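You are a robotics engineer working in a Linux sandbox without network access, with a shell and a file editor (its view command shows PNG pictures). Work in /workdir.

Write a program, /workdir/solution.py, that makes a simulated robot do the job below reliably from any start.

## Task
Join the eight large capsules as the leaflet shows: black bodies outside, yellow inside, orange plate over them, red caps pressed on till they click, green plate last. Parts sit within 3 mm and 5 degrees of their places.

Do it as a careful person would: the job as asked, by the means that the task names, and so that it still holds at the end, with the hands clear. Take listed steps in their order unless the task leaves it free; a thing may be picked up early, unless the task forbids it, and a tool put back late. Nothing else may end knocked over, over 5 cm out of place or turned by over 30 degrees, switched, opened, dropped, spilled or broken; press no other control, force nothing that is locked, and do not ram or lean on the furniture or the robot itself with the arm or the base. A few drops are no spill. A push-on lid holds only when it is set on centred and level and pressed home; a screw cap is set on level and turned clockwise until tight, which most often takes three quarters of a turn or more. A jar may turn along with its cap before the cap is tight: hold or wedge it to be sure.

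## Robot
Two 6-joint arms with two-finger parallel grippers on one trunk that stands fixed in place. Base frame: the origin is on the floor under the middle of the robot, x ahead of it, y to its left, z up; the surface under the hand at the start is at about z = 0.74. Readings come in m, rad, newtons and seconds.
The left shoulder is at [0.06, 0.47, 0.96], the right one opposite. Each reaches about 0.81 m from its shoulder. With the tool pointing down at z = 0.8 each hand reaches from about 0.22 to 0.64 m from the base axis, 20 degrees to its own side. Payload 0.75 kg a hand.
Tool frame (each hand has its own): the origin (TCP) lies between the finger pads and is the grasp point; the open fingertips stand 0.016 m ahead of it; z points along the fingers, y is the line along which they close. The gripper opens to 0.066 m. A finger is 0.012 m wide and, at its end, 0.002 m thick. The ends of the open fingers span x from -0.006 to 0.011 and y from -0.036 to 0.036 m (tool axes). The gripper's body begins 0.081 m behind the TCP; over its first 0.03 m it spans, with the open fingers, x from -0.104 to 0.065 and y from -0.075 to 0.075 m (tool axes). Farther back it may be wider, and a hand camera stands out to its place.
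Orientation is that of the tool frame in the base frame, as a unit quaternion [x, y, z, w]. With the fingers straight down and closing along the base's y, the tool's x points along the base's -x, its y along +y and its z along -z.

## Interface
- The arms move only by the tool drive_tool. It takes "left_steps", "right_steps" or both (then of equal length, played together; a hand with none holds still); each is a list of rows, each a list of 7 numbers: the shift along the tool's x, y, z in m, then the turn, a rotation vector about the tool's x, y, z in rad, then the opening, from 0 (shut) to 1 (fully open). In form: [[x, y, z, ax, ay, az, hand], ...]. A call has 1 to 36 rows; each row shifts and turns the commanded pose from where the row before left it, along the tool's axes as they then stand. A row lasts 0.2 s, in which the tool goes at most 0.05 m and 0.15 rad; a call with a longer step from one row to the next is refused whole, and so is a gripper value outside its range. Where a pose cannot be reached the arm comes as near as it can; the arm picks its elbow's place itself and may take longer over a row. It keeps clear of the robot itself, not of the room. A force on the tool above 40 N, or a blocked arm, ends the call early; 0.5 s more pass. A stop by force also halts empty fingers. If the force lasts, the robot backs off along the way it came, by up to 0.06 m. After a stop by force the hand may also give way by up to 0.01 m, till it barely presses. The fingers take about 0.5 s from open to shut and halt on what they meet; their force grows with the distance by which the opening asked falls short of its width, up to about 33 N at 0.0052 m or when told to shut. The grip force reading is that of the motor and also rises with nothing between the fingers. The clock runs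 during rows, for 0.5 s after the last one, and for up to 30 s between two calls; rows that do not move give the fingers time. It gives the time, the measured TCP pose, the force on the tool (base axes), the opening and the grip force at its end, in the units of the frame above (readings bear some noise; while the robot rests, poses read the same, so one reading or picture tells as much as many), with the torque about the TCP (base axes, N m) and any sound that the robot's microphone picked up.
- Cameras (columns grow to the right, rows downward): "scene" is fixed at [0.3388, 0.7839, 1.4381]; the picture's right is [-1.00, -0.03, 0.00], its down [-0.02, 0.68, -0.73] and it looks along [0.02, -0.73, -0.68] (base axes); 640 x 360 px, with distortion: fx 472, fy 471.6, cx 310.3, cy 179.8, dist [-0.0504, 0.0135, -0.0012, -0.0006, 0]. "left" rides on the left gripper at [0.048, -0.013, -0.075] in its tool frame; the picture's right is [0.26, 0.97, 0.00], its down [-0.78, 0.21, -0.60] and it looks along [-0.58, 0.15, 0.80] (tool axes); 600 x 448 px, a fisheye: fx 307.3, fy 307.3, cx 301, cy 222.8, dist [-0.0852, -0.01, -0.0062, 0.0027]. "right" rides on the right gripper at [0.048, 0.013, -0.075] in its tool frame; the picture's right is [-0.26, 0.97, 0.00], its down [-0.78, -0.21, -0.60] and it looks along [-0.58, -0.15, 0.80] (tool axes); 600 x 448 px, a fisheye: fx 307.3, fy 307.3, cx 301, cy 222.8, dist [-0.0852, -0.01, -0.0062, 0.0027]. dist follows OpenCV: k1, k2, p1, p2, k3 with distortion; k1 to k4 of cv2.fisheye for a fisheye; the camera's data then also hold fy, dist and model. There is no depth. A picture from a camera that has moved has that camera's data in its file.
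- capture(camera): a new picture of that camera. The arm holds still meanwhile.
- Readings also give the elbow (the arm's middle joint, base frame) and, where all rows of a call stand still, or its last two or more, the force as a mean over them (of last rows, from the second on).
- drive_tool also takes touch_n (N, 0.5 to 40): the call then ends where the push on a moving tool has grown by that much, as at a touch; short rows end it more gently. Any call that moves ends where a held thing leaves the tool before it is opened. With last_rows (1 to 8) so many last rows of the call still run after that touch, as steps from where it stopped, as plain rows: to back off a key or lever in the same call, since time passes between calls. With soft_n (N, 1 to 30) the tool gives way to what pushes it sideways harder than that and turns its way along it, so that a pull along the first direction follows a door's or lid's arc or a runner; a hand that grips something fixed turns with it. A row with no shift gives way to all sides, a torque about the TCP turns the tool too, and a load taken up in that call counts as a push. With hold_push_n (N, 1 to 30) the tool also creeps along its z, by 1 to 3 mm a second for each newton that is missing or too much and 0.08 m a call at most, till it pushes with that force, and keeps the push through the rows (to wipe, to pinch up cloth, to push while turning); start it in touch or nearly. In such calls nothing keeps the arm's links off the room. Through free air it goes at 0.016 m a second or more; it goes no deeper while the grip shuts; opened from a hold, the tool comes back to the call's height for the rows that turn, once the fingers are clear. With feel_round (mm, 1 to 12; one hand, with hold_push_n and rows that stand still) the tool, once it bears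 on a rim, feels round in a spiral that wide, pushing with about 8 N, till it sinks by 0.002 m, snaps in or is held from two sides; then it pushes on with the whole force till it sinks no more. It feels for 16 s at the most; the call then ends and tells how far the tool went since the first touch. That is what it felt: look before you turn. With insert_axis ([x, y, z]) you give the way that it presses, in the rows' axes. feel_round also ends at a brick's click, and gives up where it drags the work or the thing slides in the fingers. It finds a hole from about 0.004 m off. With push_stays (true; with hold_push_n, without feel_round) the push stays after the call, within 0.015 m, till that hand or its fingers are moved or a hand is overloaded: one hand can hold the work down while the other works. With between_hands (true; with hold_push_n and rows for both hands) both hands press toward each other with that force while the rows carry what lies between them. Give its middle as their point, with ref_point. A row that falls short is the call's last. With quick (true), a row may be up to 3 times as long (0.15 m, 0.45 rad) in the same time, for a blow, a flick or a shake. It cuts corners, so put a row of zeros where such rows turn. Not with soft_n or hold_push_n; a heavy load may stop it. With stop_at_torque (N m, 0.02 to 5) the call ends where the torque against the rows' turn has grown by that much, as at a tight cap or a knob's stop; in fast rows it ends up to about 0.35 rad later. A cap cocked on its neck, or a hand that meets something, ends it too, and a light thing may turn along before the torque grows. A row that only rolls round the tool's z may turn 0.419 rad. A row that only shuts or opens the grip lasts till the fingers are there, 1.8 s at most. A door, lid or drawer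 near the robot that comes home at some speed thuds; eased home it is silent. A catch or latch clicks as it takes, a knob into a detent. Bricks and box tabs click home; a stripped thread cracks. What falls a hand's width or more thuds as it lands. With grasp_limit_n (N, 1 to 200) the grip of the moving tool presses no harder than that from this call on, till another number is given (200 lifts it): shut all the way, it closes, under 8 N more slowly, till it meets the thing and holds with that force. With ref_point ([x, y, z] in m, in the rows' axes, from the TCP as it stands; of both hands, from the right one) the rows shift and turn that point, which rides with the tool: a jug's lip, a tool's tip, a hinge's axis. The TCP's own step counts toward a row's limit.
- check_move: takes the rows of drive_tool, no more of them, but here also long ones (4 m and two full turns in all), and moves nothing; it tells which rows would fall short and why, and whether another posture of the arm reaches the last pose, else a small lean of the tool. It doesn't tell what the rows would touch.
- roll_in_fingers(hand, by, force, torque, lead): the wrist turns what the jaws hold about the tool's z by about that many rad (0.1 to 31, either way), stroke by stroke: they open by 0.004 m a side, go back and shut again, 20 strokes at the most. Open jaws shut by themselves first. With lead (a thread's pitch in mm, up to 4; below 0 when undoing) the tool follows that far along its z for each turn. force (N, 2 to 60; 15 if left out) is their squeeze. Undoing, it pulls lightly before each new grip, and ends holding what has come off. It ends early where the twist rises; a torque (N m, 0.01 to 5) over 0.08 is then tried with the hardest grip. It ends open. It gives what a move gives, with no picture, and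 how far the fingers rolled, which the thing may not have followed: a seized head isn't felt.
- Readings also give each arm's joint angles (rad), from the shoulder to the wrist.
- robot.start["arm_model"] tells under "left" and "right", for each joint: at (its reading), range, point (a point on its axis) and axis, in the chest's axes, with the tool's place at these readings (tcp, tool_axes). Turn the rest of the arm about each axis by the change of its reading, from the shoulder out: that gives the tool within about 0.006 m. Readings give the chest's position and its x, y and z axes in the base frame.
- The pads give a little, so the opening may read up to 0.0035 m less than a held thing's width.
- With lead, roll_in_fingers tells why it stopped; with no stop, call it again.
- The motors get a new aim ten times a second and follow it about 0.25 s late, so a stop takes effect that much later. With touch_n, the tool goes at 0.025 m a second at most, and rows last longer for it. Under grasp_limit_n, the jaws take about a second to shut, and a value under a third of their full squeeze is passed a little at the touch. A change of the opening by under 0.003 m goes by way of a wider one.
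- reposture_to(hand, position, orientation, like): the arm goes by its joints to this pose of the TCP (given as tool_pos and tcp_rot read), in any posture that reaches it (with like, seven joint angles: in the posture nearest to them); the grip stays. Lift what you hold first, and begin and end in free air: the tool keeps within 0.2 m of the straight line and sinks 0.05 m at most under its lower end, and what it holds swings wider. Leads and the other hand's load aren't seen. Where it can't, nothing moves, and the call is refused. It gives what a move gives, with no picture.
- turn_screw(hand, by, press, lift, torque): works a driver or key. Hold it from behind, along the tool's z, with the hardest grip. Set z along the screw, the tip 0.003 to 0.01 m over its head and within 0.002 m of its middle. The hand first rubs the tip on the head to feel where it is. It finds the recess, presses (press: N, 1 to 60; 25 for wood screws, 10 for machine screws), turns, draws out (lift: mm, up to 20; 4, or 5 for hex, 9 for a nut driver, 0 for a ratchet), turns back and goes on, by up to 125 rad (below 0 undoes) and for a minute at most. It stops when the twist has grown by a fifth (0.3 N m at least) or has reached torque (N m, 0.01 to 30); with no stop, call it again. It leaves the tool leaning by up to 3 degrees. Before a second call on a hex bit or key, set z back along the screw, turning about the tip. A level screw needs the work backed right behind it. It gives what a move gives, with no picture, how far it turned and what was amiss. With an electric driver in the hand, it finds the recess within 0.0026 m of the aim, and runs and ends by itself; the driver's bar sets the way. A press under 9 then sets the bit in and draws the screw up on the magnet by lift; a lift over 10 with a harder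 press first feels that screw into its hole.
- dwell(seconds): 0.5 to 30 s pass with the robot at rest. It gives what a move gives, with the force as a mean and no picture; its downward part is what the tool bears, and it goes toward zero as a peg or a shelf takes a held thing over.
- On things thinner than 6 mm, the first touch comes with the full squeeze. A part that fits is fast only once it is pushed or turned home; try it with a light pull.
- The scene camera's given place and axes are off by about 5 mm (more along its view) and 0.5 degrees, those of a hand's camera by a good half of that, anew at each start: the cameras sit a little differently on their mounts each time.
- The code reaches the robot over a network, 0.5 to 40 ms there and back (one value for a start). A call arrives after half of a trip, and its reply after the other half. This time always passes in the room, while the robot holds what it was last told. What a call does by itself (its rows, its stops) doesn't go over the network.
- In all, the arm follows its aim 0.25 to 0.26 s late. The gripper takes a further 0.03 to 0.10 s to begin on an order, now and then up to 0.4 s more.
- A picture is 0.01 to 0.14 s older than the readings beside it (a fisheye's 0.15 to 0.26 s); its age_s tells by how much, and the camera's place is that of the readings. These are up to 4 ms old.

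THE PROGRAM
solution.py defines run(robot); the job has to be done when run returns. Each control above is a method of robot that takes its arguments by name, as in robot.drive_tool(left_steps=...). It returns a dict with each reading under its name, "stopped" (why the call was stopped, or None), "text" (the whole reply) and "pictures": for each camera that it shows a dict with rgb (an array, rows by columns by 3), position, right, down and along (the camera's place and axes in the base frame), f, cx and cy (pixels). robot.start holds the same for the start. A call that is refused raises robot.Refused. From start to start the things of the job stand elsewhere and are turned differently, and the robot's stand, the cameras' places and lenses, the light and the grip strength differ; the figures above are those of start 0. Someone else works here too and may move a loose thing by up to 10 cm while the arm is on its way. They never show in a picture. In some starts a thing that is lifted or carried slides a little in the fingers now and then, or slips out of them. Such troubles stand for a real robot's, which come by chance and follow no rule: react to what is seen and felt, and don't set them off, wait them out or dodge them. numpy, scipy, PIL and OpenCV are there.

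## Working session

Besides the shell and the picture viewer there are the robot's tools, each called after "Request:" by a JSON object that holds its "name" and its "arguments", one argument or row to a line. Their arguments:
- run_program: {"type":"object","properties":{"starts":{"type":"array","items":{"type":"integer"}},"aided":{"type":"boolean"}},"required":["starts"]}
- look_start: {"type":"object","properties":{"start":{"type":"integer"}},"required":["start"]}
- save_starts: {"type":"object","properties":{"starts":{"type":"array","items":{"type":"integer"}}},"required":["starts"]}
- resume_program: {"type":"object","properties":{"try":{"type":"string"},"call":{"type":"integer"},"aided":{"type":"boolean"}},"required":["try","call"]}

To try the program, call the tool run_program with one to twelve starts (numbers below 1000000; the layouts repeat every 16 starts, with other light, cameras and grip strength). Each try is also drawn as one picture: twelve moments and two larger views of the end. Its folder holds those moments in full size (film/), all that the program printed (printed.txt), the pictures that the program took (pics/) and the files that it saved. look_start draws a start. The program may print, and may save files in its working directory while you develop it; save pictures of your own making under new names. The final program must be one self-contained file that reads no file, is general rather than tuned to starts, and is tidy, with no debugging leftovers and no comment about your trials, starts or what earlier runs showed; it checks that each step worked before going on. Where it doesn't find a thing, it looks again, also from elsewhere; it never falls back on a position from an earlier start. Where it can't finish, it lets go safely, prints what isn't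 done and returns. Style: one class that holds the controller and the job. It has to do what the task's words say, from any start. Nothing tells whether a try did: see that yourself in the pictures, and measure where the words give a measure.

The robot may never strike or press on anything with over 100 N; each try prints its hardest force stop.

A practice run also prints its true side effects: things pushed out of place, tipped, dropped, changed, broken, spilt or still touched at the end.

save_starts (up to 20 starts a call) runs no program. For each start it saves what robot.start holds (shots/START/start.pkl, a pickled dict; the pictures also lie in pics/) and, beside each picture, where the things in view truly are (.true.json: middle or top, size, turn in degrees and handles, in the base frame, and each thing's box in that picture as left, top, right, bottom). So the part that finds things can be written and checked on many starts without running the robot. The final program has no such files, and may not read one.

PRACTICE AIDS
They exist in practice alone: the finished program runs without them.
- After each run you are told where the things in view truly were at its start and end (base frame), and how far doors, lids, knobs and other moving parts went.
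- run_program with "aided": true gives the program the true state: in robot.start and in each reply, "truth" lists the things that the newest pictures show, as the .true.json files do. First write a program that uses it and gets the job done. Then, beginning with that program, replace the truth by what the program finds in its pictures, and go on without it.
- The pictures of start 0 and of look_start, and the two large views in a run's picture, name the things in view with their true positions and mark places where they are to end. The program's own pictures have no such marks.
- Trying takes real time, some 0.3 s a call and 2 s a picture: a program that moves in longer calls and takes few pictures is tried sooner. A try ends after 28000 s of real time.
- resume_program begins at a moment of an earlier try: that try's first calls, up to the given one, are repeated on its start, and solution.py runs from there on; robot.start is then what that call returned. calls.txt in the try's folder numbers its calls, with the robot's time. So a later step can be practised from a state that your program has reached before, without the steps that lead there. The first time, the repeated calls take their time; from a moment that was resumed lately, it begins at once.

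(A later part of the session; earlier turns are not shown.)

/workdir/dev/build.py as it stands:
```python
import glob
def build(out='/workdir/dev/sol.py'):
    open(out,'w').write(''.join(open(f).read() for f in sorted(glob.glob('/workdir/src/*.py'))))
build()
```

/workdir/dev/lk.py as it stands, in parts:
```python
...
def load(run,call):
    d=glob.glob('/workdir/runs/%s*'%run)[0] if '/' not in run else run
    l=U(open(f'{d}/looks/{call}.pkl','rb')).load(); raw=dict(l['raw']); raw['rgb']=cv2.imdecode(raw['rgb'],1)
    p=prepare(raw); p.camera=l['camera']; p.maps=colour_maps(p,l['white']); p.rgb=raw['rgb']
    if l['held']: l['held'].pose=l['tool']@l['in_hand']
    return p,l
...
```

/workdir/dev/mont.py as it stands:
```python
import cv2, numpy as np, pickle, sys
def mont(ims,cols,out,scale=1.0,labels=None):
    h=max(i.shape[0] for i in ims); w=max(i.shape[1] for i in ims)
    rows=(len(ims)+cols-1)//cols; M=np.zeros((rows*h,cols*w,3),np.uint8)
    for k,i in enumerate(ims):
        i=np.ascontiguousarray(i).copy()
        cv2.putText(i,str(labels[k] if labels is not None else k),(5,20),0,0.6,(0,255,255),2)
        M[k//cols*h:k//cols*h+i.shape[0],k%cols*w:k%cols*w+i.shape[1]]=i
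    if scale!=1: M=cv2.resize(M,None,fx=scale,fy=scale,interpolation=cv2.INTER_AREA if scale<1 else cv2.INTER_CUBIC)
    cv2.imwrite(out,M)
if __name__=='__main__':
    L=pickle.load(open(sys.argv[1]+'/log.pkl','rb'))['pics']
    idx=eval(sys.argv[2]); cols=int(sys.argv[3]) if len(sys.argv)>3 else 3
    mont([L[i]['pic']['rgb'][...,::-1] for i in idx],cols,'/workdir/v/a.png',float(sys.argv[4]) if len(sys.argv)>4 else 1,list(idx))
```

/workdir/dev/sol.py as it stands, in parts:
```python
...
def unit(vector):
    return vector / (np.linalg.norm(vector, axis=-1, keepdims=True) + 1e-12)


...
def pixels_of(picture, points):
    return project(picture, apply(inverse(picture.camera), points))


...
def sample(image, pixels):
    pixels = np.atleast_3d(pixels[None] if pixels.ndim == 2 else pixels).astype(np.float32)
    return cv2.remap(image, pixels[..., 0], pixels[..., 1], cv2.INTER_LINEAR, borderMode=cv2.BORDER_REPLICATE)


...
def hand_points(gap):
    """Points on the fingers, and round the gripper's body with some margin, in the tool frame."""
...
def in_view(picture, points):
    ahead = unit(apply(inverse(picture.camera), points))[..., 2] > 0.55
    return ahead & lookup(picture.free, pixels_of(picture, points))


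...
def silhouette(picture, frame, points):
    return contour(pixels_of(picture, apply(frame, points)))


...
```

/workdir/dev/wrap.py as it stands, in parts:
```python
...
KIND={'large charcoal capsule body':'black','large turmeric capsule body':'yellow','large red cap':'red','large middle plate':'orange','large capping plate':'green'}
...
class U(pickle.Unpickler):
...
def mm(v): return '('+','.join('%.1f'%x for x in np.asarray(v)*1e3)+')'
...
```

```bash
cd /workdir; cat dev/wrap.py dev/lk.py dev/ed.py dev/e7.py dev/e9.py; ls runs; du -sh runs; df -h . | tail -1
```

```text
"""Development wrapper: logging, truth comparison, checkpoints."""
import sys; sys.path.insert(0,'/workdir/dev')
from sol import *
import sol, pickle, json, os, re, time, glob, io, traceback
np.set_printoptions(suppress=True,linewidth=200,precision=1)
OS={0:(.47,.01),3:(.47,.01),6:(.47,.01),1:(.52,.11),2:(.52,-.04),4:(.52,-.04),9:(.52,-.04),5:(.57,.11),7:(.47,-.09),11:(.47,-.09),8:(.52,.06),10:(.52,.06),12:(.52,.06),13:(.52,-.09),14:(.57,.01),15:(.52,.01)}
KIND={'large charcoal capsule body':'black','large turmeric capsule body':'yellow','large red cap':'red','large middle plate':'orange','large capping plate':'green'}
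LOG=open('dev.log','w',buffering=1) if re.search(r'start\d+',os.getcwd()) else sys.stdout
class Spy:
    def __init__(s,robot,n=0): s.robot=robot; s.start=robot.start; s.n=n; s.truth=None; s.raw=None; s.t=robot.start.get('time',0); s.pic=0; s.last=robot.start
    def __getattr__(s,name):
        if name=='Refused': return s.robot.Refused
        def f(**k):
            r=getattr(s.robot,name)(**k); s.n+=1; s.t=r.get('time',s.t); s.last=r
            if name=='capture': s.raw=r['pictures'][k['camera']]; s.truth=r.get('truth'); s.pic+=1
            extra=[l for l in r['text'].split('\n') if not re.match(r'(time|left|right|chest|truth)',l)] if name!='capture' else []
            if extra and extra!=['heard: snap']: print('   #%d'%s.n,extra,file=LOG)
            return r
        return f
class P(pickle.Pickler):
    def persistent_id(s,o):
        for k,v in SHAPES.items():
            if o is v: return k
class U(pickle.Unpickler):
    def persistent_load(s,k): return SHAPES[k]
def mm(v): return '('+','.join('%.1f'%x for x in np.asarray(v)*1e3)+')'
class Dev(CapsuleJob):
    stop_after=99
    def __init__(s,robot):
        s.start_no=int(re.search(r'start(\d+)',os.getcwd()).group(1)); s.resumed=False
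        if robot.start['time']>0.5:
            for f in sorted(glob.glob(f'/workdir/runs/*_start{s.start_no}/state_*.pkl'),reverse=True):
                if abs(float(f.split('_t')[-1][:-4])-robot.start['time'])<0.06: break
            else: raise Exception('no state for time %s'%robot.start['time'])
            s.__dict__.update(U(open(f,'rb')).load()); s.robot=Spy(robot,int(f.split('state_')[-1].split('_')[0])); s.reply=robot.start; s.resumed=True
        else: super().__init__(Spy(robot))
        s.O=np.r_[OS[s.start_no%16],0]; os.makedirs('looks',exist_ok=True)
    def say(s,*a): print('%4d %5.0f'%(s.robot.n,s.robot.t),*a,file=LOG)
    def checkpoint(s):
        P(open('state_%d_t%.2f.pkl'%(s.robot.n,s.robot.t),'wb')).dump({k:v for k,v in s.__dict__.items() if k not in ('robot','reply')})
    def true(s,thing,frame=None):
        frame=thing.pose if frame is None else frame
        c=[t for t in s.robot.truth or [] if KIND.get(t['name'])==thing.kind]
        if not c: return ''
        t=min(c,key=lambda t:np.linalg.norm(t['centre']-s.O-frame[:3,3]))
        return 'true-est%s tilt %d/%d'%(mm(t['centre']-s.O-frame[:3,3]),t['tilt'],np.degrees(tilt_of(frame)))
    def begin(s):
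        if s.resumed: return
        super().begin(); s.say('base err',mm(inverse(s.base)[:3,3]-s.O),'things',' '.join('%s%s'%(t.kind[0],tuple((t.pose[:2,3]*1e3).round().astype(int).tolist())) for t in s.things))
    def look(s,arm):
        p=super().look(arm); s.last_look=None
        P(open('looks/%d.pkl'%s.robot.n,'wb')).dump(dict(raw={**s.robot.raw,'rgb':cv2.imencode('.png',s.robot.raw['rgb'])[1]},camera=p.camera,tool=s.tool(arm),side=arm.side,truth=s.robot.truth,gap=s.reply[arm.side+'_finger_gap'],O=s.O,white=arm.white,things=s.things,held=arm.held,in_hand=getattr(arm,'in_hand',None),caller=sys._getframe(1).f_code.co_name))
        f=s.fits.get('look')
        if f is not None and s.robot.n>40 and (f.score<15 or np.linalg.norm(f.step[:3])>0.003): s.say('   look sc %d sh %.2f step'%(f.score,f.share),mm(f.step[:3]))
        return p
    @property
    def fits(s): return FITS
    def do_step(s,i):
        s.checkpoint()
        if i>=s.stop_after: raise KeyboardInterrupt
        s.say('STEP',i,STEPS[i][0]); super().do_step(i); s.say('  seated',s.true(s.seated[i],pose(STEPS[i][1])))
    def inspect(s,thing):
        super().inspect(thing); t=thing; s.say('  inspect',mm(t.pose[:3,3]),'lead %.2f'%t.lead,s.true(t))
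    def route(s,*a,**k):
        m=super().route(*a,**k); tool=m.start@inverse(m.grip)
        s.say('  route',m.arm.side,'cost %.1f'%m.cost,'final' if m.final else 'via '+mm(m.places[0][:3,3]),'pitch %d'%np.degrees(np.arcsin(-tool[2,0]))); return m
    def confirm(s,arm,thing):
        before=thing.pose[:3,3].copy()
        try: super().confirm(arm,thing)
        finally: s.say('  confirm',s.score(thing),'moved',mm(thing.pose[:3,3]-before),s.true(thing))
    def score(s,thing):
        f=FITS.get('fit_plate'); return ('sc %d sh %.2f'%(f.score,f.share) if f else '') if thing.kind in PLATES else 'sc %.2f'%FITS.get('matched',0)
    def measure_hold(s,arm):
        before=arm.in_hand.copy(); super().measure_hold(arm); th=s.carried(arm)[0]; f=FITS.get('fit_plate' if th.kind in PLATES else 'measure_hold')
        d=difference(before,arm.in_hand)
        s.say('  hold gap %.1f sc %d sh %.2f'%(s.reply[arm.side+'_finger_gap']*1e3,f.score,f.share),'chg',mm(d[:3]),np.degrees(d[3:]),s.true(th))
    def settle(s,arm,tool,points,within):
        n=s.robot.n; super().settle(arm,tool,points,within); s.say('  settle n',s.robot.n-n,mm((apply(s.tool(arm),points)-apply(tool,points)).mean(0)))
    def lower(s,arm,place,beyond):
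        s.trace=[]; c=s.clicks; left=super().lower(arm,place,beyond); s.say('  lower left %.1f'%(left*1e3),'click'*(s.clicks-c),' '.join(s.trace)); return left
    def is_seated(s,p,thing,seat):
        ok=super().is_seated(p,thing,seat)
        if not ok or thing.kind in PLATES: s.say('  is_seated',ok,s.score(thing),s.true(thing,pose(seat)))
        return ok
    def attempt(s,action,*a):
        def act(*a):
            try: action(*a)
            except Exception as e: s.say('SETBACK',getattr(action,'__name__',''),e); raise
        return super().attempt(act,*a)
    def check_grip(s,arm):
        super().check_grip(arm)
        if sys._getframe(1).f_code.co_name=='lower':
            f=sys._getframe(1).f_locals; s.trace.append('%s%.0f'%(mm((s.tool(arm)@arm.in_hand-f['place'])[:3,3]),s.reply[arm.side+'_wrist_force'][2]))
    def search_for(s,kind):
        s.say('SEARCH',kind); super().search_for(kind); s.say('  found',[mm(t.pose[:3,3]) for t in s.loose(kind)])
    def bring_out(s,thing):
        s.say('EARLY',thing.kind); super().bring_out(thing)
FITS={}
def tap(name):
    inner=getattr(sol,name)
    def f(*a,**k):
        r=inner(*a,**k); FITS['matched' if name=='matched' else sys._getframe(1).f_code.co_name]=r[0] if name=='matched' else r; return r
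    setattr(sol,name,f)
for name in ('fit','search','matched'): tap(name)
sol.print=lambda *a: print(*a) if a[0][:4] in ("done","not ") else None
def run(robot,stop_after=99):
    job=Dev(robot); job.stop_after=stop_after
    try: job.run()
    except KeyboardInterrupt: print('halted')
    except Exception: traceback.print_exc(file=LOG); raise
"""lk.py RUN call,call,... [cols scale crop] : overlays of believed things on looks"""
import build,sys
from wrap import *
from mont import mont
def load(run,call):
    d=glob.glob('/workdir/runs/%s*'%run)[0] if '/' not in run else run
    l=U(open(f'{d}/looks/{call}.pkl','rb')).load(); raw=dict(l['raw']); raw['rgb']=cv2.imdecode(raw['rgb'],1)
    p=prepare(raw); p.camera=l['camera']; p.maps=colour_maps(p,l['white']); p.rgb=raw['rgb']
    if l['held']: l['held'].pose=l['tool']@l['in_hand']
    return p,l
def draw(p,l,scale=1,extra=(),over=True):
    im=cv2.resize(p.rgb,None,fx=scale,fy=scale,interpolation=cv2.INTER_CUBIC)
    def poly(px,c): cv2.polylines(im,[np.rint(((px+.5)*scale-.5)*16).astype(np.int32)],True,c,1,cv2.LINE_AA,4)
    if over:
        for t in l['things']+([l['held']] if l['held'] else [])+list(extra):
            if unit(apply(inverse(p.camera),t.pose[:3,3]))[2]<0.4: continue
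            if t.kind in PLATES:
                for q in pixels_of(p,apply(t.pose,t.shape.edges[:,:3])): cv2.circle(im,tuple(np.rint((q+.5)*scale-.5).astype(int).tolist()),1,(0,255,255),-1)
            else: poly(silhouette(p,t.pose,t.shape.hull),(0,255,255))
    return im
if __name__=='__main__':
    cv2.imwrite('/workdir/v/a.png',np.zeros((8,8),np.uint8))
    a=sys.argv; cols=int(a[3]) if len(a)>3 else 2; sc=float(a[4]) if len(a)>4 else 1; crop=eval(a[5]) if len(a)>5 else None; ims=[]
    for c in a[2].split(','):
        p,l=load(a[1],c.strip('n')); im=draw(p,l,sc,over='n' not in c)
        if crop: x0,y0,x1,y1=(int(v*sc) for v in crop); im=im[y0:y1,x0:x1].copy()
        cv2.putText(im,c,(4,14),0,0.5,(255,0,255),1); ims.append(im)
    while len(ims)%cols: ims.append(ims[0]*0)
    cv2.imwrite('/workdir/v/a.png',np.vstack([np.hstack(ims[i:i+cols]) for i in range(0,len(ims),cols)])[...,::-1])
def sub(p,*pairs):
    s=open('/workdir/'+p).read()
    for a,b in zip(pairs[::2],pairs[1::2]):
        if isinstance(a,tuple):
            i=s.index(a[0]); j=s.index(a[1],i) if a[1] else len(s); s=s[:i]+b+s[j:]
        else:
            assert s.count(a)==1,(p,a,s.count(a)); s=s.replace(a,b)
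    open('/workdir/'+p,'w').write(s)
from lk import *
rows=[]
for d in sum((glob.glob('/workdir/runs/%s*'%r) for r in sys.argv[1].split(',')),[]):
  for f in sorted(glob.glob(d+'/looks/*.pkl')):
    c=int(os.path.basename(f)[:-4]); l=U(open(f,'rb')).load()
    if l['caller']!='view' or any(t.kind=='orange' and t.seated for t in l['things']): continue
    p,l=load(d,c)
    for spot in [np.r_[h,.781] for h in HOLES]+[np.r_[h,.769] for h in RACK_HOLES]:
        s=p.camera[:3,3]-spot; dist=np.linalg.norm(s)
        if dist>0.33 or s[2]<0.75*dist or not in_view(p,apply(pose(spot),BODY.hull*1.2)).all(): continue
        k=[t.kind for t in l['things'] if np.linalg.norm(t.pose[:2,3]-spot[:2])<0.003]
        if k and k[0]!='black': continue
        sc,fr=matched(p,'black',pose(spot),3); top=apply(pose(spot),ring_edges([(0,0)],.017,.005,0)[:,:3]); li=lookup(p.features[...,0],pixels_of(p,top))-l['white'][0]
        rows.append((bool(k),spot[2]>.78,sc,li.max(),li.std(),dist,np.degrees(np.arccos(s[2]/dist))))
R=np.array(rows); np.set_printoptions(precision=2)
for fill in (0,1):
  for base in (0,1):
    r=R[(R[:,0]==fill)&(R[:,1]==base)]
    if len(r): print(fill,base,len(r),'score',np.percentile(r[:,2],[0,5,50,95,100]),'maxlight',np.percentile(r[:,3],[0,5,50,95,100]),'std',np.percentile(r[:,4],[0,5,50,95,100]))
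from lk import *
np.set_printoptions(precision=2)
def truth(l,kind): return [t for t in l['truth'] or [] if KIND.get(t['name'])==kind]
for run in ('021','022_start5','022_start12','022_start13'):
    d=glob.glob('/workdir/runs/%s*'%run)[0]; W={'left':[],'right':[]}; T=[]
    for c in sorted(int(os.path.basename(f)[:-4]) for f in glob.glob(d+'/looks/*.pkl'))[:150]:
        p,l=load(d,c); seen=BOARD_SPOTS[in_view(p,BOARD_SPOTS)]
        if len(seen)>60 and l['caller']=='view': W[l['side']].append(np.percentile(lookup(p.features,pixels_of(p,seen))[:,0],[50,75]))
        for t in truth(l,'black'):
            cc=t['centre']-l['O']; s=p.camera[:3,3]-cc
            if t['tilt']>5 or np.linalg.norm(s)>0.3 or unit(s)[2]<0.8: continue
            top=ring_edges([(0,0)],.017,.003,0)[:,:3]+cc
            if in_view(p,top).all(): T.append((l['side']=='left',*lookup(p.features,pixels_of(p,top)).mean(0)))
    T=np.array(T)
    for s in W:
        if W[s]: w=np.array(W[s]); t=T[T[:,0]==(s=='left')]; print(run,s,'white50',np.percentile(w[:,0],[5,50,95]),'white75',np.percentile(w[:,1],[5,50,95]),len(t),'top',np.percentile(t[:,1],[0,50,90,97,100]) if len(t) else '')
002_start0
003_start0
004_start0
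005_start1
005_start11
005_start12
005_start13
005_start14
005_start3
005_start5
005_start6
005_start7
006_start0
007_start0
008_start0
009_start0
010_start0
011_start0
012_start0
013_start0
014_start0
015_start0
016_start0
017_start0
018_start14
019_start14
020_start0
021_start0
022_start12
022_start13
022_start5
1.8G	runs
/dev/vda        252G  3.4G   78G   5% /
```

```bash
cd /workdir; grep -n "SEARCH\|found\|base err\|SETBACK" runs/022_start13/dev.log | cut -c1-260 | head -12; ls runs/022_start13/looks | sort -n | head -30 | tr '\n' ' '; cd dev; cat > e10.py <<'E'
from lk import *
d=glob.glob('/workdir/runs/022_start13')[0]
for c in sorted(int(os.path.basename(f)[:-4]) for f in glob.glob(d+'/looks/*.pkl')):
    l=U(open(f'{d}/looks/{c}.pkl','rb')).load()
    for t in l['truth'] or []:
        if KIND.get(t['name'])=='black' and t['tilt']>60:
            cc=t['centre']-l['O']; s=l['camera'][:3,3]-cc
            if unit(s)[2]>0.8 and np.linalg.norm(s)<0.33: print(c,l['side'],l['caller'],mm(cc),mm(s),t.get('turn'))
E
python e10.py | head -20
```

```text
1:  38    86 base err (2.0,3.3,-0.0) things o(-128, -4) g(56, -340) y(-62, -140) y(-190, 84) b(42, 137) r(-55, -269) r(-68, -13) r(74, 100) r(-182, -209) r(-131, -383) r(-101, -380) r(-214, -186) r(-195, -361) y(-145, 349) b(58, 293) b(-5, 375) y(38, 203)
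104: 314   534 SETBACK do_step the black part is not where it was seen
106: 315   536 SEARCH black
109: 323   565   found ['(-5.8,375.0,757.0)', '(-226.2,148.7,757.0)']
111: 332   586 SETBACK do_step the black part is not where it was seen
113: 333   588 SEARCH black
116: 337   596   found ['(-5.8,375.0,757.0)', '(51.8,-364.1,779.7)', '(66.2,-329.2,779.7)']
121: 344   611 SETBACK do_step the black part has moved
123: 353   628 SETBACK do_step the black part is not where it was seen
130: 360   640 SETBACK do_step the black part has moved
159: 436   761 SETBACK do_step the black part has moved
165: 442   776 SETBACK do_step the black part has moved
6.pkl 9.pkl 12.pkl 14.pkl 16.pkl 18.pkl 20.pkl 24.pkl 27.pkl 30.pkl 32.pkl 34.pkl 36.pkl 38.pkl 40.pkl 42.pkl 44.pkl 49.pkl 51.pkl 53.pkl 63.pkl 65.pkl 67.pkl 71.pkl 73.pkl 75.pkl 91.pkl 94.pkl 96.pkl 98.pkl 27 left view (-221.0,157.0,747.0) (159.2,52.2,275.6) None
36 left view (-221.0,157.0,747.0) (57.2,-20.7,273.5) None
137 left view (-221.0,157.0,747.0) (28.5,-67.7,175.1) None
140 right confirm (-221.0,157.0,747.0) (34.7,-59.9,152.3) None
142 right confirm (-221.0,157.0,747.0) (33.7,-59.6,120.9) None
147 right measure_hold (-221.0,157.0,747.0) (35.1,-59.5,163.4) None
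220 left measure_hold (-221.0,157.0,747.0) (123.3,-5.5,179.5) None
241 left view (-221.0,157.0,747.0) (112.2,5.0,168.2) None
254 right measure_hold (-221.0,157.0,747.0) (122.1,-7.0,169.3) None
308 left view (-221.0,157.0,747.0) (0.4,1.2,155.5) None
310 left view (-221.0,157.0,747.0) (-6.3,0.8,171.1) None
312 left view (-221.0,157.0,747.0) (-4.3,4.4,143.8) None
314 left view (-221.0,157.0,747.0) (6.0,3.4,180.9) None
317 left view (-221.0,157.0,747.0) (84.9,-156.5,238.3) None
325 right view (-221.0,157.0,747.0) (-3.1,-9.7,158.1) None
327 right view (-221.0,157.0,747.0) (-10.2,-2.9,177.6) None
329 right view (-221.0,157.0,747.0) (-7.3,-4.7,147.6) None
332 right view (-221.0,157.0,747.0) (-5.2,-8.3,191.4) None
378 left measure_hold (-221.0,157.0,747.0) (115.5,-8.0,175.1) None
399 left view (-221.0,157.0,747.0) (112.5,3.9,173.1) None
```

```bash
cd /workdir/dev; python lk.py 022_start13 36n,308n,310n,314n,325n,329n 3 0.7
```

```text
(no output)
```

View /workdir/v/a.png

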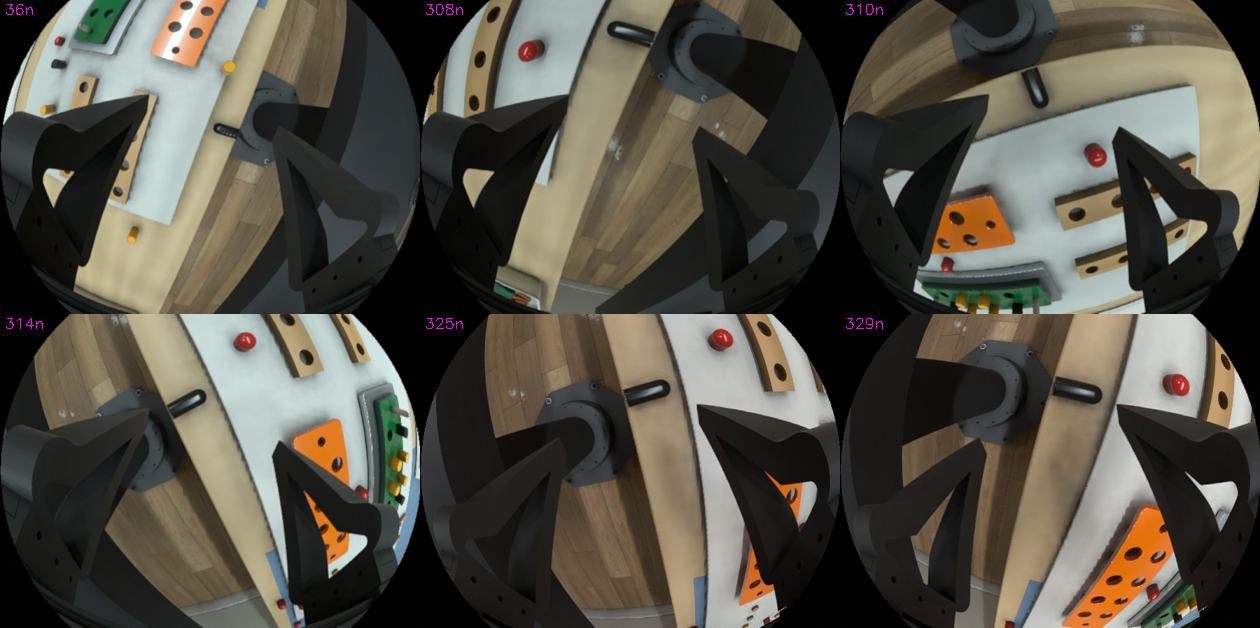

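```bash
cd /workdir/dev; cat > e11.py <<'E'
from lk import *
ims=[]
for run,c in (('022_start13',308),('022_start13',325),('022_start13',140),('022_start13',147)):
    p,l=load(run,c); im=p.rgb.copy()
    pts=hand_points(l['gap']); n=(len(pts)-91-91)//2
    for f in (pts[:n],pts[n:2*n]):
        zs=np.unique(f[:,2])
        for a,b in zip(zs[:-1],zs[1:]):
            q=f[(f[:,2]>=a)&(f[:,2]<=b)]
            cv2.polylines(im,[silhouette(p,l['tool'],q).astype(np.int32)],True,(0,255,255),1)
    im=(255*(im/255.)**0.7).astype(np.uint8)
    ims.append(im)
cv2.imwrite('/workdir/v/a.png',np.vstack([np.hstack(ims[:2]),np.hstack(ims[2:])])[...,::-1])
E
python e11.py
```

```text
(no output)
```

View /workdir/v/a.png

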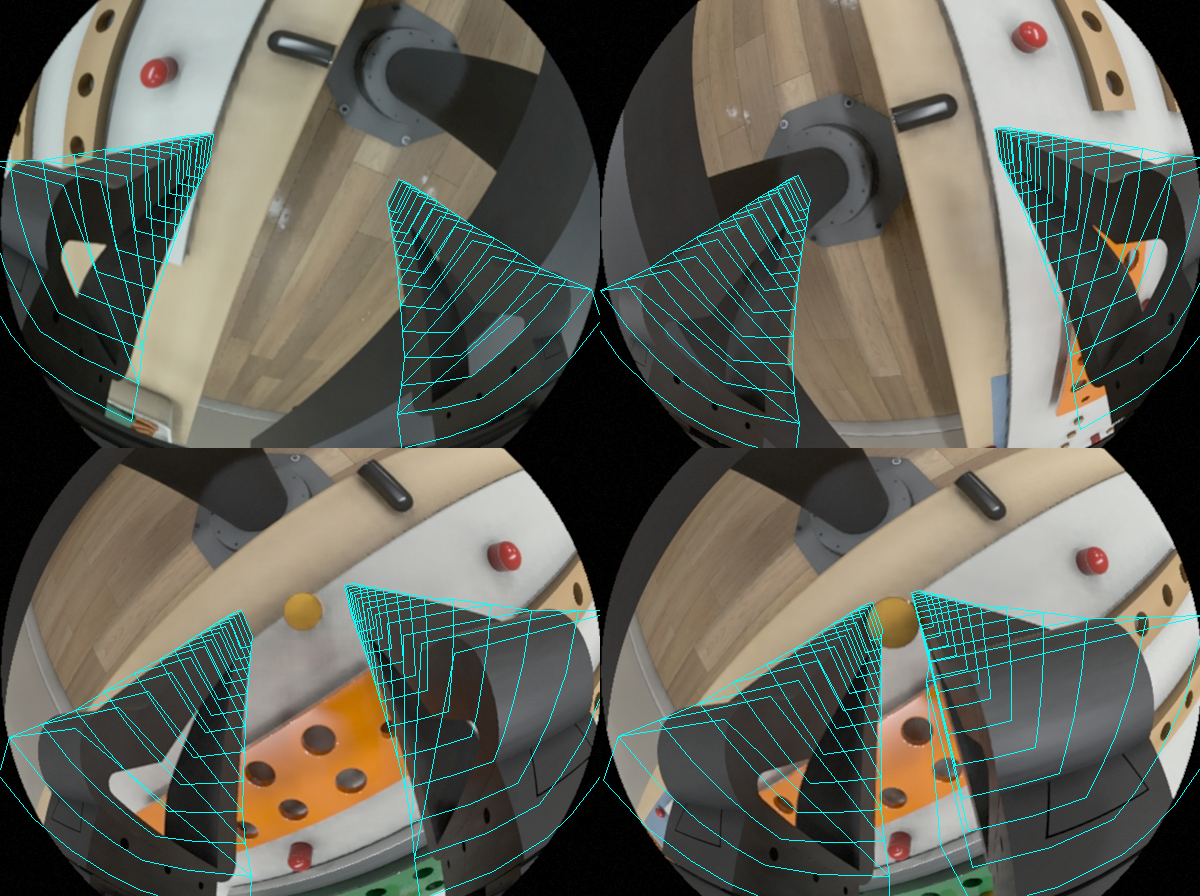

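```bash
cd /workdir; grep -n "STEP\|lower\|SETBACK\|#\|is_seated" runs/022_start12/dev.log | sed -n '18,75p' | cut -c1-330
```

```text
100: 301   453 STEP 7 black
111: 328   496   lower left 1.0  (-0.3,0.9,14.1)3 (0.7,-0.3,11.8)2 (0.1,1.1,6.9)2 (0.2,-1.1,4.2)3 (0.2,0.7,1.3)2 (0.4,0.3,1.0)3
113: 332   500 STEP 8 orange
114: 334   503   is_seated False sc 0.00 true-est(-0.0,0.0,0.0) tilt 0/0
126: 373   559   lower left 1.1  (-1.0,1.1,33.2)1 (-0.0,-0.8,32.6)2 (-0.8,0.9,26.5)2 (-0.2,0.0,24.4)1 (-0.7,0.7,19.6)2 (-1.1,-0.4,16.4)2 (-0.3,0.2,11.1)2 (-0.5,-0.3,6.1)1 (-0.4,-0.4,6.1)2 (-0.3,-0.8,1.6)5 (-0.3,-0.4,1.1)1
127: 377   562   is_seated True sc 50 sh 0.34 true-est(1.0,0.0,0.0) tilt 0/0
129: 377   562 STEP 9 red
139: 404   606   lower left -0.0 click (0.8,0.2,14.5)3 (1.5,-1.3,12.3)2 (0.8,0.7,4.4)2 (1.3,-2.8,4.1)1 (1.2,-0.5,1.6)1 (1.0,-0.8,-0.0)3
141: 408   610 STEP 10 red
147:   #424 ['heard: thud']
152: 448   683   lower left -0.6 click (-0.2,0.3,16.0)1 (-0.5,0.3,11.6)3 (-1.1,-0.9,4.3)3 (-0.1,0.5,5.1)1 (0.7,1.0,2.8)2 (0.6,1.0,2.4)2 (1.4,1.1,0.3)4 (1.5,1.6,-0.6)4
154: 452   688 STEP 11 red
165: 480   745   lower left 0.2  (-0.7,-0.6,-0.3)6 (0.5,-0.8,0.2)2
177: 502   789   lower left 1.2  (-0.1,-2.0,1.2)4 (-0.0,-1.2,1.2)4
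189: 526   821   lower left 12.0  (0.4,0.1,17.0)3 (1.0,-1.3,14.8)2 (2.0,-1.3,12.5)4 (1.8,-2.4,11.9)8 (3.9,-3.1,12.0)11
193: 540   837   lower left -1.0 click (0.3,0.2,15.9)2 (0.8,-0.2,12.5)4 (0.3,-0.1,9.2)2 (0.5,-0.6,4.0)3 (0.7,-0.7,0.9)3 (0.6,-0.6,0.6)2 (1.4,-1.5,-1.0)3
195: 544   840 STEP 12 red
206: 567   895   lower left 0.1  (0.4,0.9,2.8)3 (0.0,0.1,0.1)2
216: 598   948   lower left 11.2  (-0.0,-0.2,16.9)2 (1.1,-0.6,15.0)3 (0.8,-1.5,11.6)3 (2.8,-2.4,11.3)5 (3.5,-2.1,11.2)9
220: 615   966   lower left -2.0 click (1.9,-1.0,15.9)2 (0.0,-0.9,9.8)2 (0.8,-0.4,6.5)2 (-1.9,0.9,-0.7)2 (1.5,-1.3,1.6)3 (-0.6,0.6,-1.1)4 (0.2,-0.6,-2.0)3
222: 619   970 STEP 13 red
234: 653  1034   lower left 0.0 click (1.3,-0.3,15.6)2 (0.1,-0.1,11.3)2 (-0.6,-0.1,5.5)2 (1.1,0.6,4.0)2 (-0.1,-0.1,1.7)1 (1.8,1.1,1.5)3 (1.7,1.5,0.0)2
236: 657  1039 STEP 14 red
242: 663  1052 SETBACK do_step the red part has moved
243: 664  1054 STEP 14 red
253: 690  1093   lower left 12.2  (0.9,1.0,19.7)2 (0.9,0.5,15.3)3 (1.2,1.9,12.8)4 (1.8,3.0,12.6)6 (2.2,2.2,12.2)7
257: 704  1108   lower left -1.8 click (0.5,1.1,16.9)2 (0.3,1.1,13.5)2 (0.6,0.9,9.1)4 (0.2,0.8,4.3)2 (-0.5,0.7,2.4)2 (-0.0,1.3,1.1)2 (-0.5,0.9,-0.4)2 (0.3,0.7,-1.8)4
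259: 708  1112 STEP 15 red
271: 738  1166   lower left 0.7 click (1.0,1.5,17.5)2 (-0.1,0.9,10.9)2 (-0.1,0.3,9.6)3 (1.0,2.9,8.3)2 (-0.7,-0.6,0.7)2
273: 742  1170 STEP 16 red
285: 759  1204   lower left -0.9  (2.3,1.1,2.2)3 (-0.3,-1.6,-0.9)4
295: 787  1252   lower left 12.6  (2.3,-1.0,16.1)2 (1.2,-1.6,12.8)5 (2.3,-1.1,12.7)7 (3.2,-4.4,12.6)8
299: 806  1275   lower left -1.7  (-0.1,1.2,14.6)3 (2.3,-0.8,13.6)4 (1.1,-1.5,12.7)7 (1.1,-1.2,5.2)4 (1.1,-1.1,4.5)3 (1.1,-1.0,2.1)6 (-0.4,-1.0,-1.5)4 (0.2,-1.1,-1.6)8 (0.5,-1.3,-1.5)10 (1.0,-1.5,-1.6)12 (1.3,-1.9,-1.7)12
303: 818  1289   lower left 16.3  (0.7,-0.1,16.7)4 (1.1,-3.0,16.6)6 (1.6,-3.8,16.3)10
305: 822  1293 STEP 17 green
306: 824  1295   is_seated False sc 0.19 true-est(29.0,-1.0,0.5) tilt 0/0
319: 846  1326   lower left 0.6  (-0.7,0.7,2.7)2 (0.0,-0.5,0.8)2 (-0.7,-0.8,0.6)2
332: 881  1382   lower left 14.2  (0.7,0.1,30.8)2 (1.3,-1.1,31.1)1 (0.8,-1.2,26.6)4 (0.6,-1.4,25.1)4 (-0.0,-1.3,17.4)2 (0.5,-1.4,14.6)3 (0.5,-1.3,14.4)8 (0.7,-1.4,14.2)10
333: 885  1386   is_seated False sc 52 sh 0.36 true-est(1.0,0.0,12.5) tilt 5/0
334: 887  1388   is_seated False sc 69 sh 0.51 true-est(1.0,0.0,12.5) tilt 5/0
335: 890  1398   is_seated False sc 64 sh 0.44 true-est(1.0,0.0,12.5) tilt 5/0
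336: 892  1400   is_seated False sc 55 sh 0.38 true-est(1.0,0.0,12.5) tilt 5/0
337: 894  1408   is_seated False sc 66 sh 0.48 true-est(1.0,0.0,12.5) tilt 5/0
338: 894  1408 SETBACK do_step a part is not in its seat
339: 895  1409 STEP 17 green
340: 897  1411   is_seated False sc 0.09 true-est(1.0,0.0,0.5) tilt 0/0
341: 897  1411   is_seated False sc 0.40 true-est(1.0,1.0,0.5) tilt 3/0
342: 897  1411   is_seated False sc 0.18 true-est(1.0,-1.0,0.5) tilt 0/0
343: 897  1411   is_seated False sc 0.31 true-est(1.0,-1.0,0.5) tilt 0/0
344: 897  1411   is_seated False sc -0.03 true-est(-0.0,0.0,0.5) tilt 0/0
345: 897  1411   is_seated False sc 0.14 true-est(1.0,1.0,0.5) tilt 3/0
346: 897  1411   is_seated False sc 0.26 true-est(29.0,-1.0,0.5) tilt 0/0
347: 899  1416   is_seated False sc -0.75 true-est(1.0,0.0,0.5) tilt 0/0
348: 899  1416   is_seated False sc -0.19 true-est(1.0,1.0,0.5) tilt 3/0
349: 899  1416   is_seated False sc 0.11 true-est(1.0,-1.0,0.5) tilt 0/0
350: 899  1416   is_seated False sc 0.34 true-est(1.0,-1.0,0.5) tilt 0/0
351: 899  1416   is_seated False sc -0.51 true-est(-0.0,0.0,0.5) tilt 0/0
352: 899  1416   is_seated False sc 0.09 true-est(1.0,1.0,0.5) tilt 3/0
```

```bash
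cd /workdir; sed -n '141,153p' runs/022_start12/dev.log | cut -c1-200; ls runs/022_start12 | grep -v state_ | head -20; grep -c . runs/022_start12/calls.txt; sed -n '420,426p' runs/022_start12/calls.txt | cut -c1-200; for r in 021_start0 022_start5 022_start12 022_start13; do grep -h "#" runs/$r/dev.log | cut -c1-150 | head -5; done; ls -la --time-style=full-iso runs/022_start*/dev.log runs/022_start*/looks/6.pkl | cut -c30-
```

```text
 408   610 STEP 10 red
 412   628   inspect (29.0,-185.0,762.2) lead 0.27 true-est(0.0,0.0,-0.2) tilt 0/0
 412   628   route right cost 1.5 final pitch -40
 414   631   confirm sc 0.84 moved (0.1,-0.1,0.0) true-est(-0.1,0.1,-0.2) tilt 0/0
 416   633   confirm sc 0.77 moved (-0.4,0.2,0.0) true-est(0.3,-0.1,-0.2) tilt 0/0
 422   641   settle n 6 (1.0,-0.4,0.4)
   #424 ['heard: thud']
 426   645   hold gap 15.6 sc 23 sh 0.49 chg (-1.7,-0.1,-0.7) [-0.  0. -0.] true-est(0.3,0.6,0.6) tilt 2/0
 429   659   hold gap 15.6 sc 21 sh 0.44 chg (-0.3,-0.1,0.3) [-0.  -0.1 -0. ] true-est(-0.3,-0.4,0.1) tilt 1/0
 431   661   hold gap 15.5 sc 21 sh 0.45 chg (-0.1,-0.0,0.3) [-0.  -0.1 -0. ] true-est(-0.1,-0.6,-0.3) tilt 1/0
 440   674   settle n 9 (1.4,0.5,2.0)
 448   683   lower left -0.6 click (-0.2,0.3,16.0)1 (-0.5,0.3,11.6)3 (-1.1,-0.9,4.3)3 (-0.1,0.5,5.1)1 (0.7,1.0,2.8)2 (0.6,1.0,2.4)2 (1.4,1.1,0.3)4 (1.5,1.6,-0.6)4
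 452   688   seated true-est(1.0,1.0,0.5) tilt 0/0
calls.txt
dev.log
film
film.png
looks
pics
printed.txt
solution.py
1336
420 638.3 s drive_tool
421 639.6 s drive_tool
422 640.9 s drive_tool
423 641.8 s drive_tool
424 643.1 s drive_tool
425 645.1 s drive_tool
426 645.1 s capture
   #375 ['heard: snap']
   #409 ['heard: snap']
   #456 ['heard: snap']
   #501 ['heard: snap']
   #533 ['heard: snap']
   #424 ['heard: thud']
   #1055 ['stops so far: 1, the hardest at 40 N', 'stopped in row 5 (left hand): the force on the tool passed its limit at 40 N (the readings are from
   #1056 ['stops so far: 1, the hardest at 40 N']
   #1057 ['stops so far: 1, the hardest at 40 N']
   #1059 ['stops so far: 1, the hardest at 40 N']
62 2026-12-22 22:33:29.765644304 +0000 runs/022_start12/dev.log
68 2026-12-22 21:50:38.415668295 +0000 runs/022_start12/looks/6.pkl
03 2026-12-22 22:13:27.959718350 +0000 runs/022_start13/dev.log
61 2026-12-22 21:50:42.279668436 +0000 runs/022_start13/looks/6.pkl
55 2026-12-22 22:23:12.479739714 +0000 runs/022_start5/dev.log
93 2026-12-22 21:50:41.183668396 +0000 runs/022_start5/looks/6.pkl
```

```bash
cd /workdir/dev; cat > e12.py <<'E'
from lk import *
np.set_printoptions(precision=1)
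for run in ('020','022_start5','022_start12','022_start13'):
    d=glob.glob('/workdir/runs/%s*'%run)[0]; out=[]
    for c in sorted(int(os.path.basename(f)[:-4]) for f in glob.glob(d+'/looks/*.pkl'))[:14]:
        p,l=load(d,c)
        if p.camera[0,3]>-0.1: continue
        for y in (-0.3,-0.1,0.1,0.3):
            xs=np.arange(-0.3,-0.205,0.0005); pts=np.c_[xs,0*xs+y,0*xs+TABLE]
            if not in_view(p,pts).all(): continue
            li=sample(p.features,pixels_of(p,pts))[0,:,0]; g=li[4:]-li[:-4]
            out.append('%d:%.1f'%(y*1e3,xs[2:-2][g.argmax()]*1e3))
    print(run,out)
E
python e12.py
```

```text
020 []
022_start5 ['-100:-238.0', '-300:-239.5', '100:-238.0', '300:-239.5', '100:-239.5']
022_start12 ['-100:-239.0', '-300:-238.5', '300:-240.0', '100:-240.5']
022_start13 ['100:-238.5', '300:-239.5']
```

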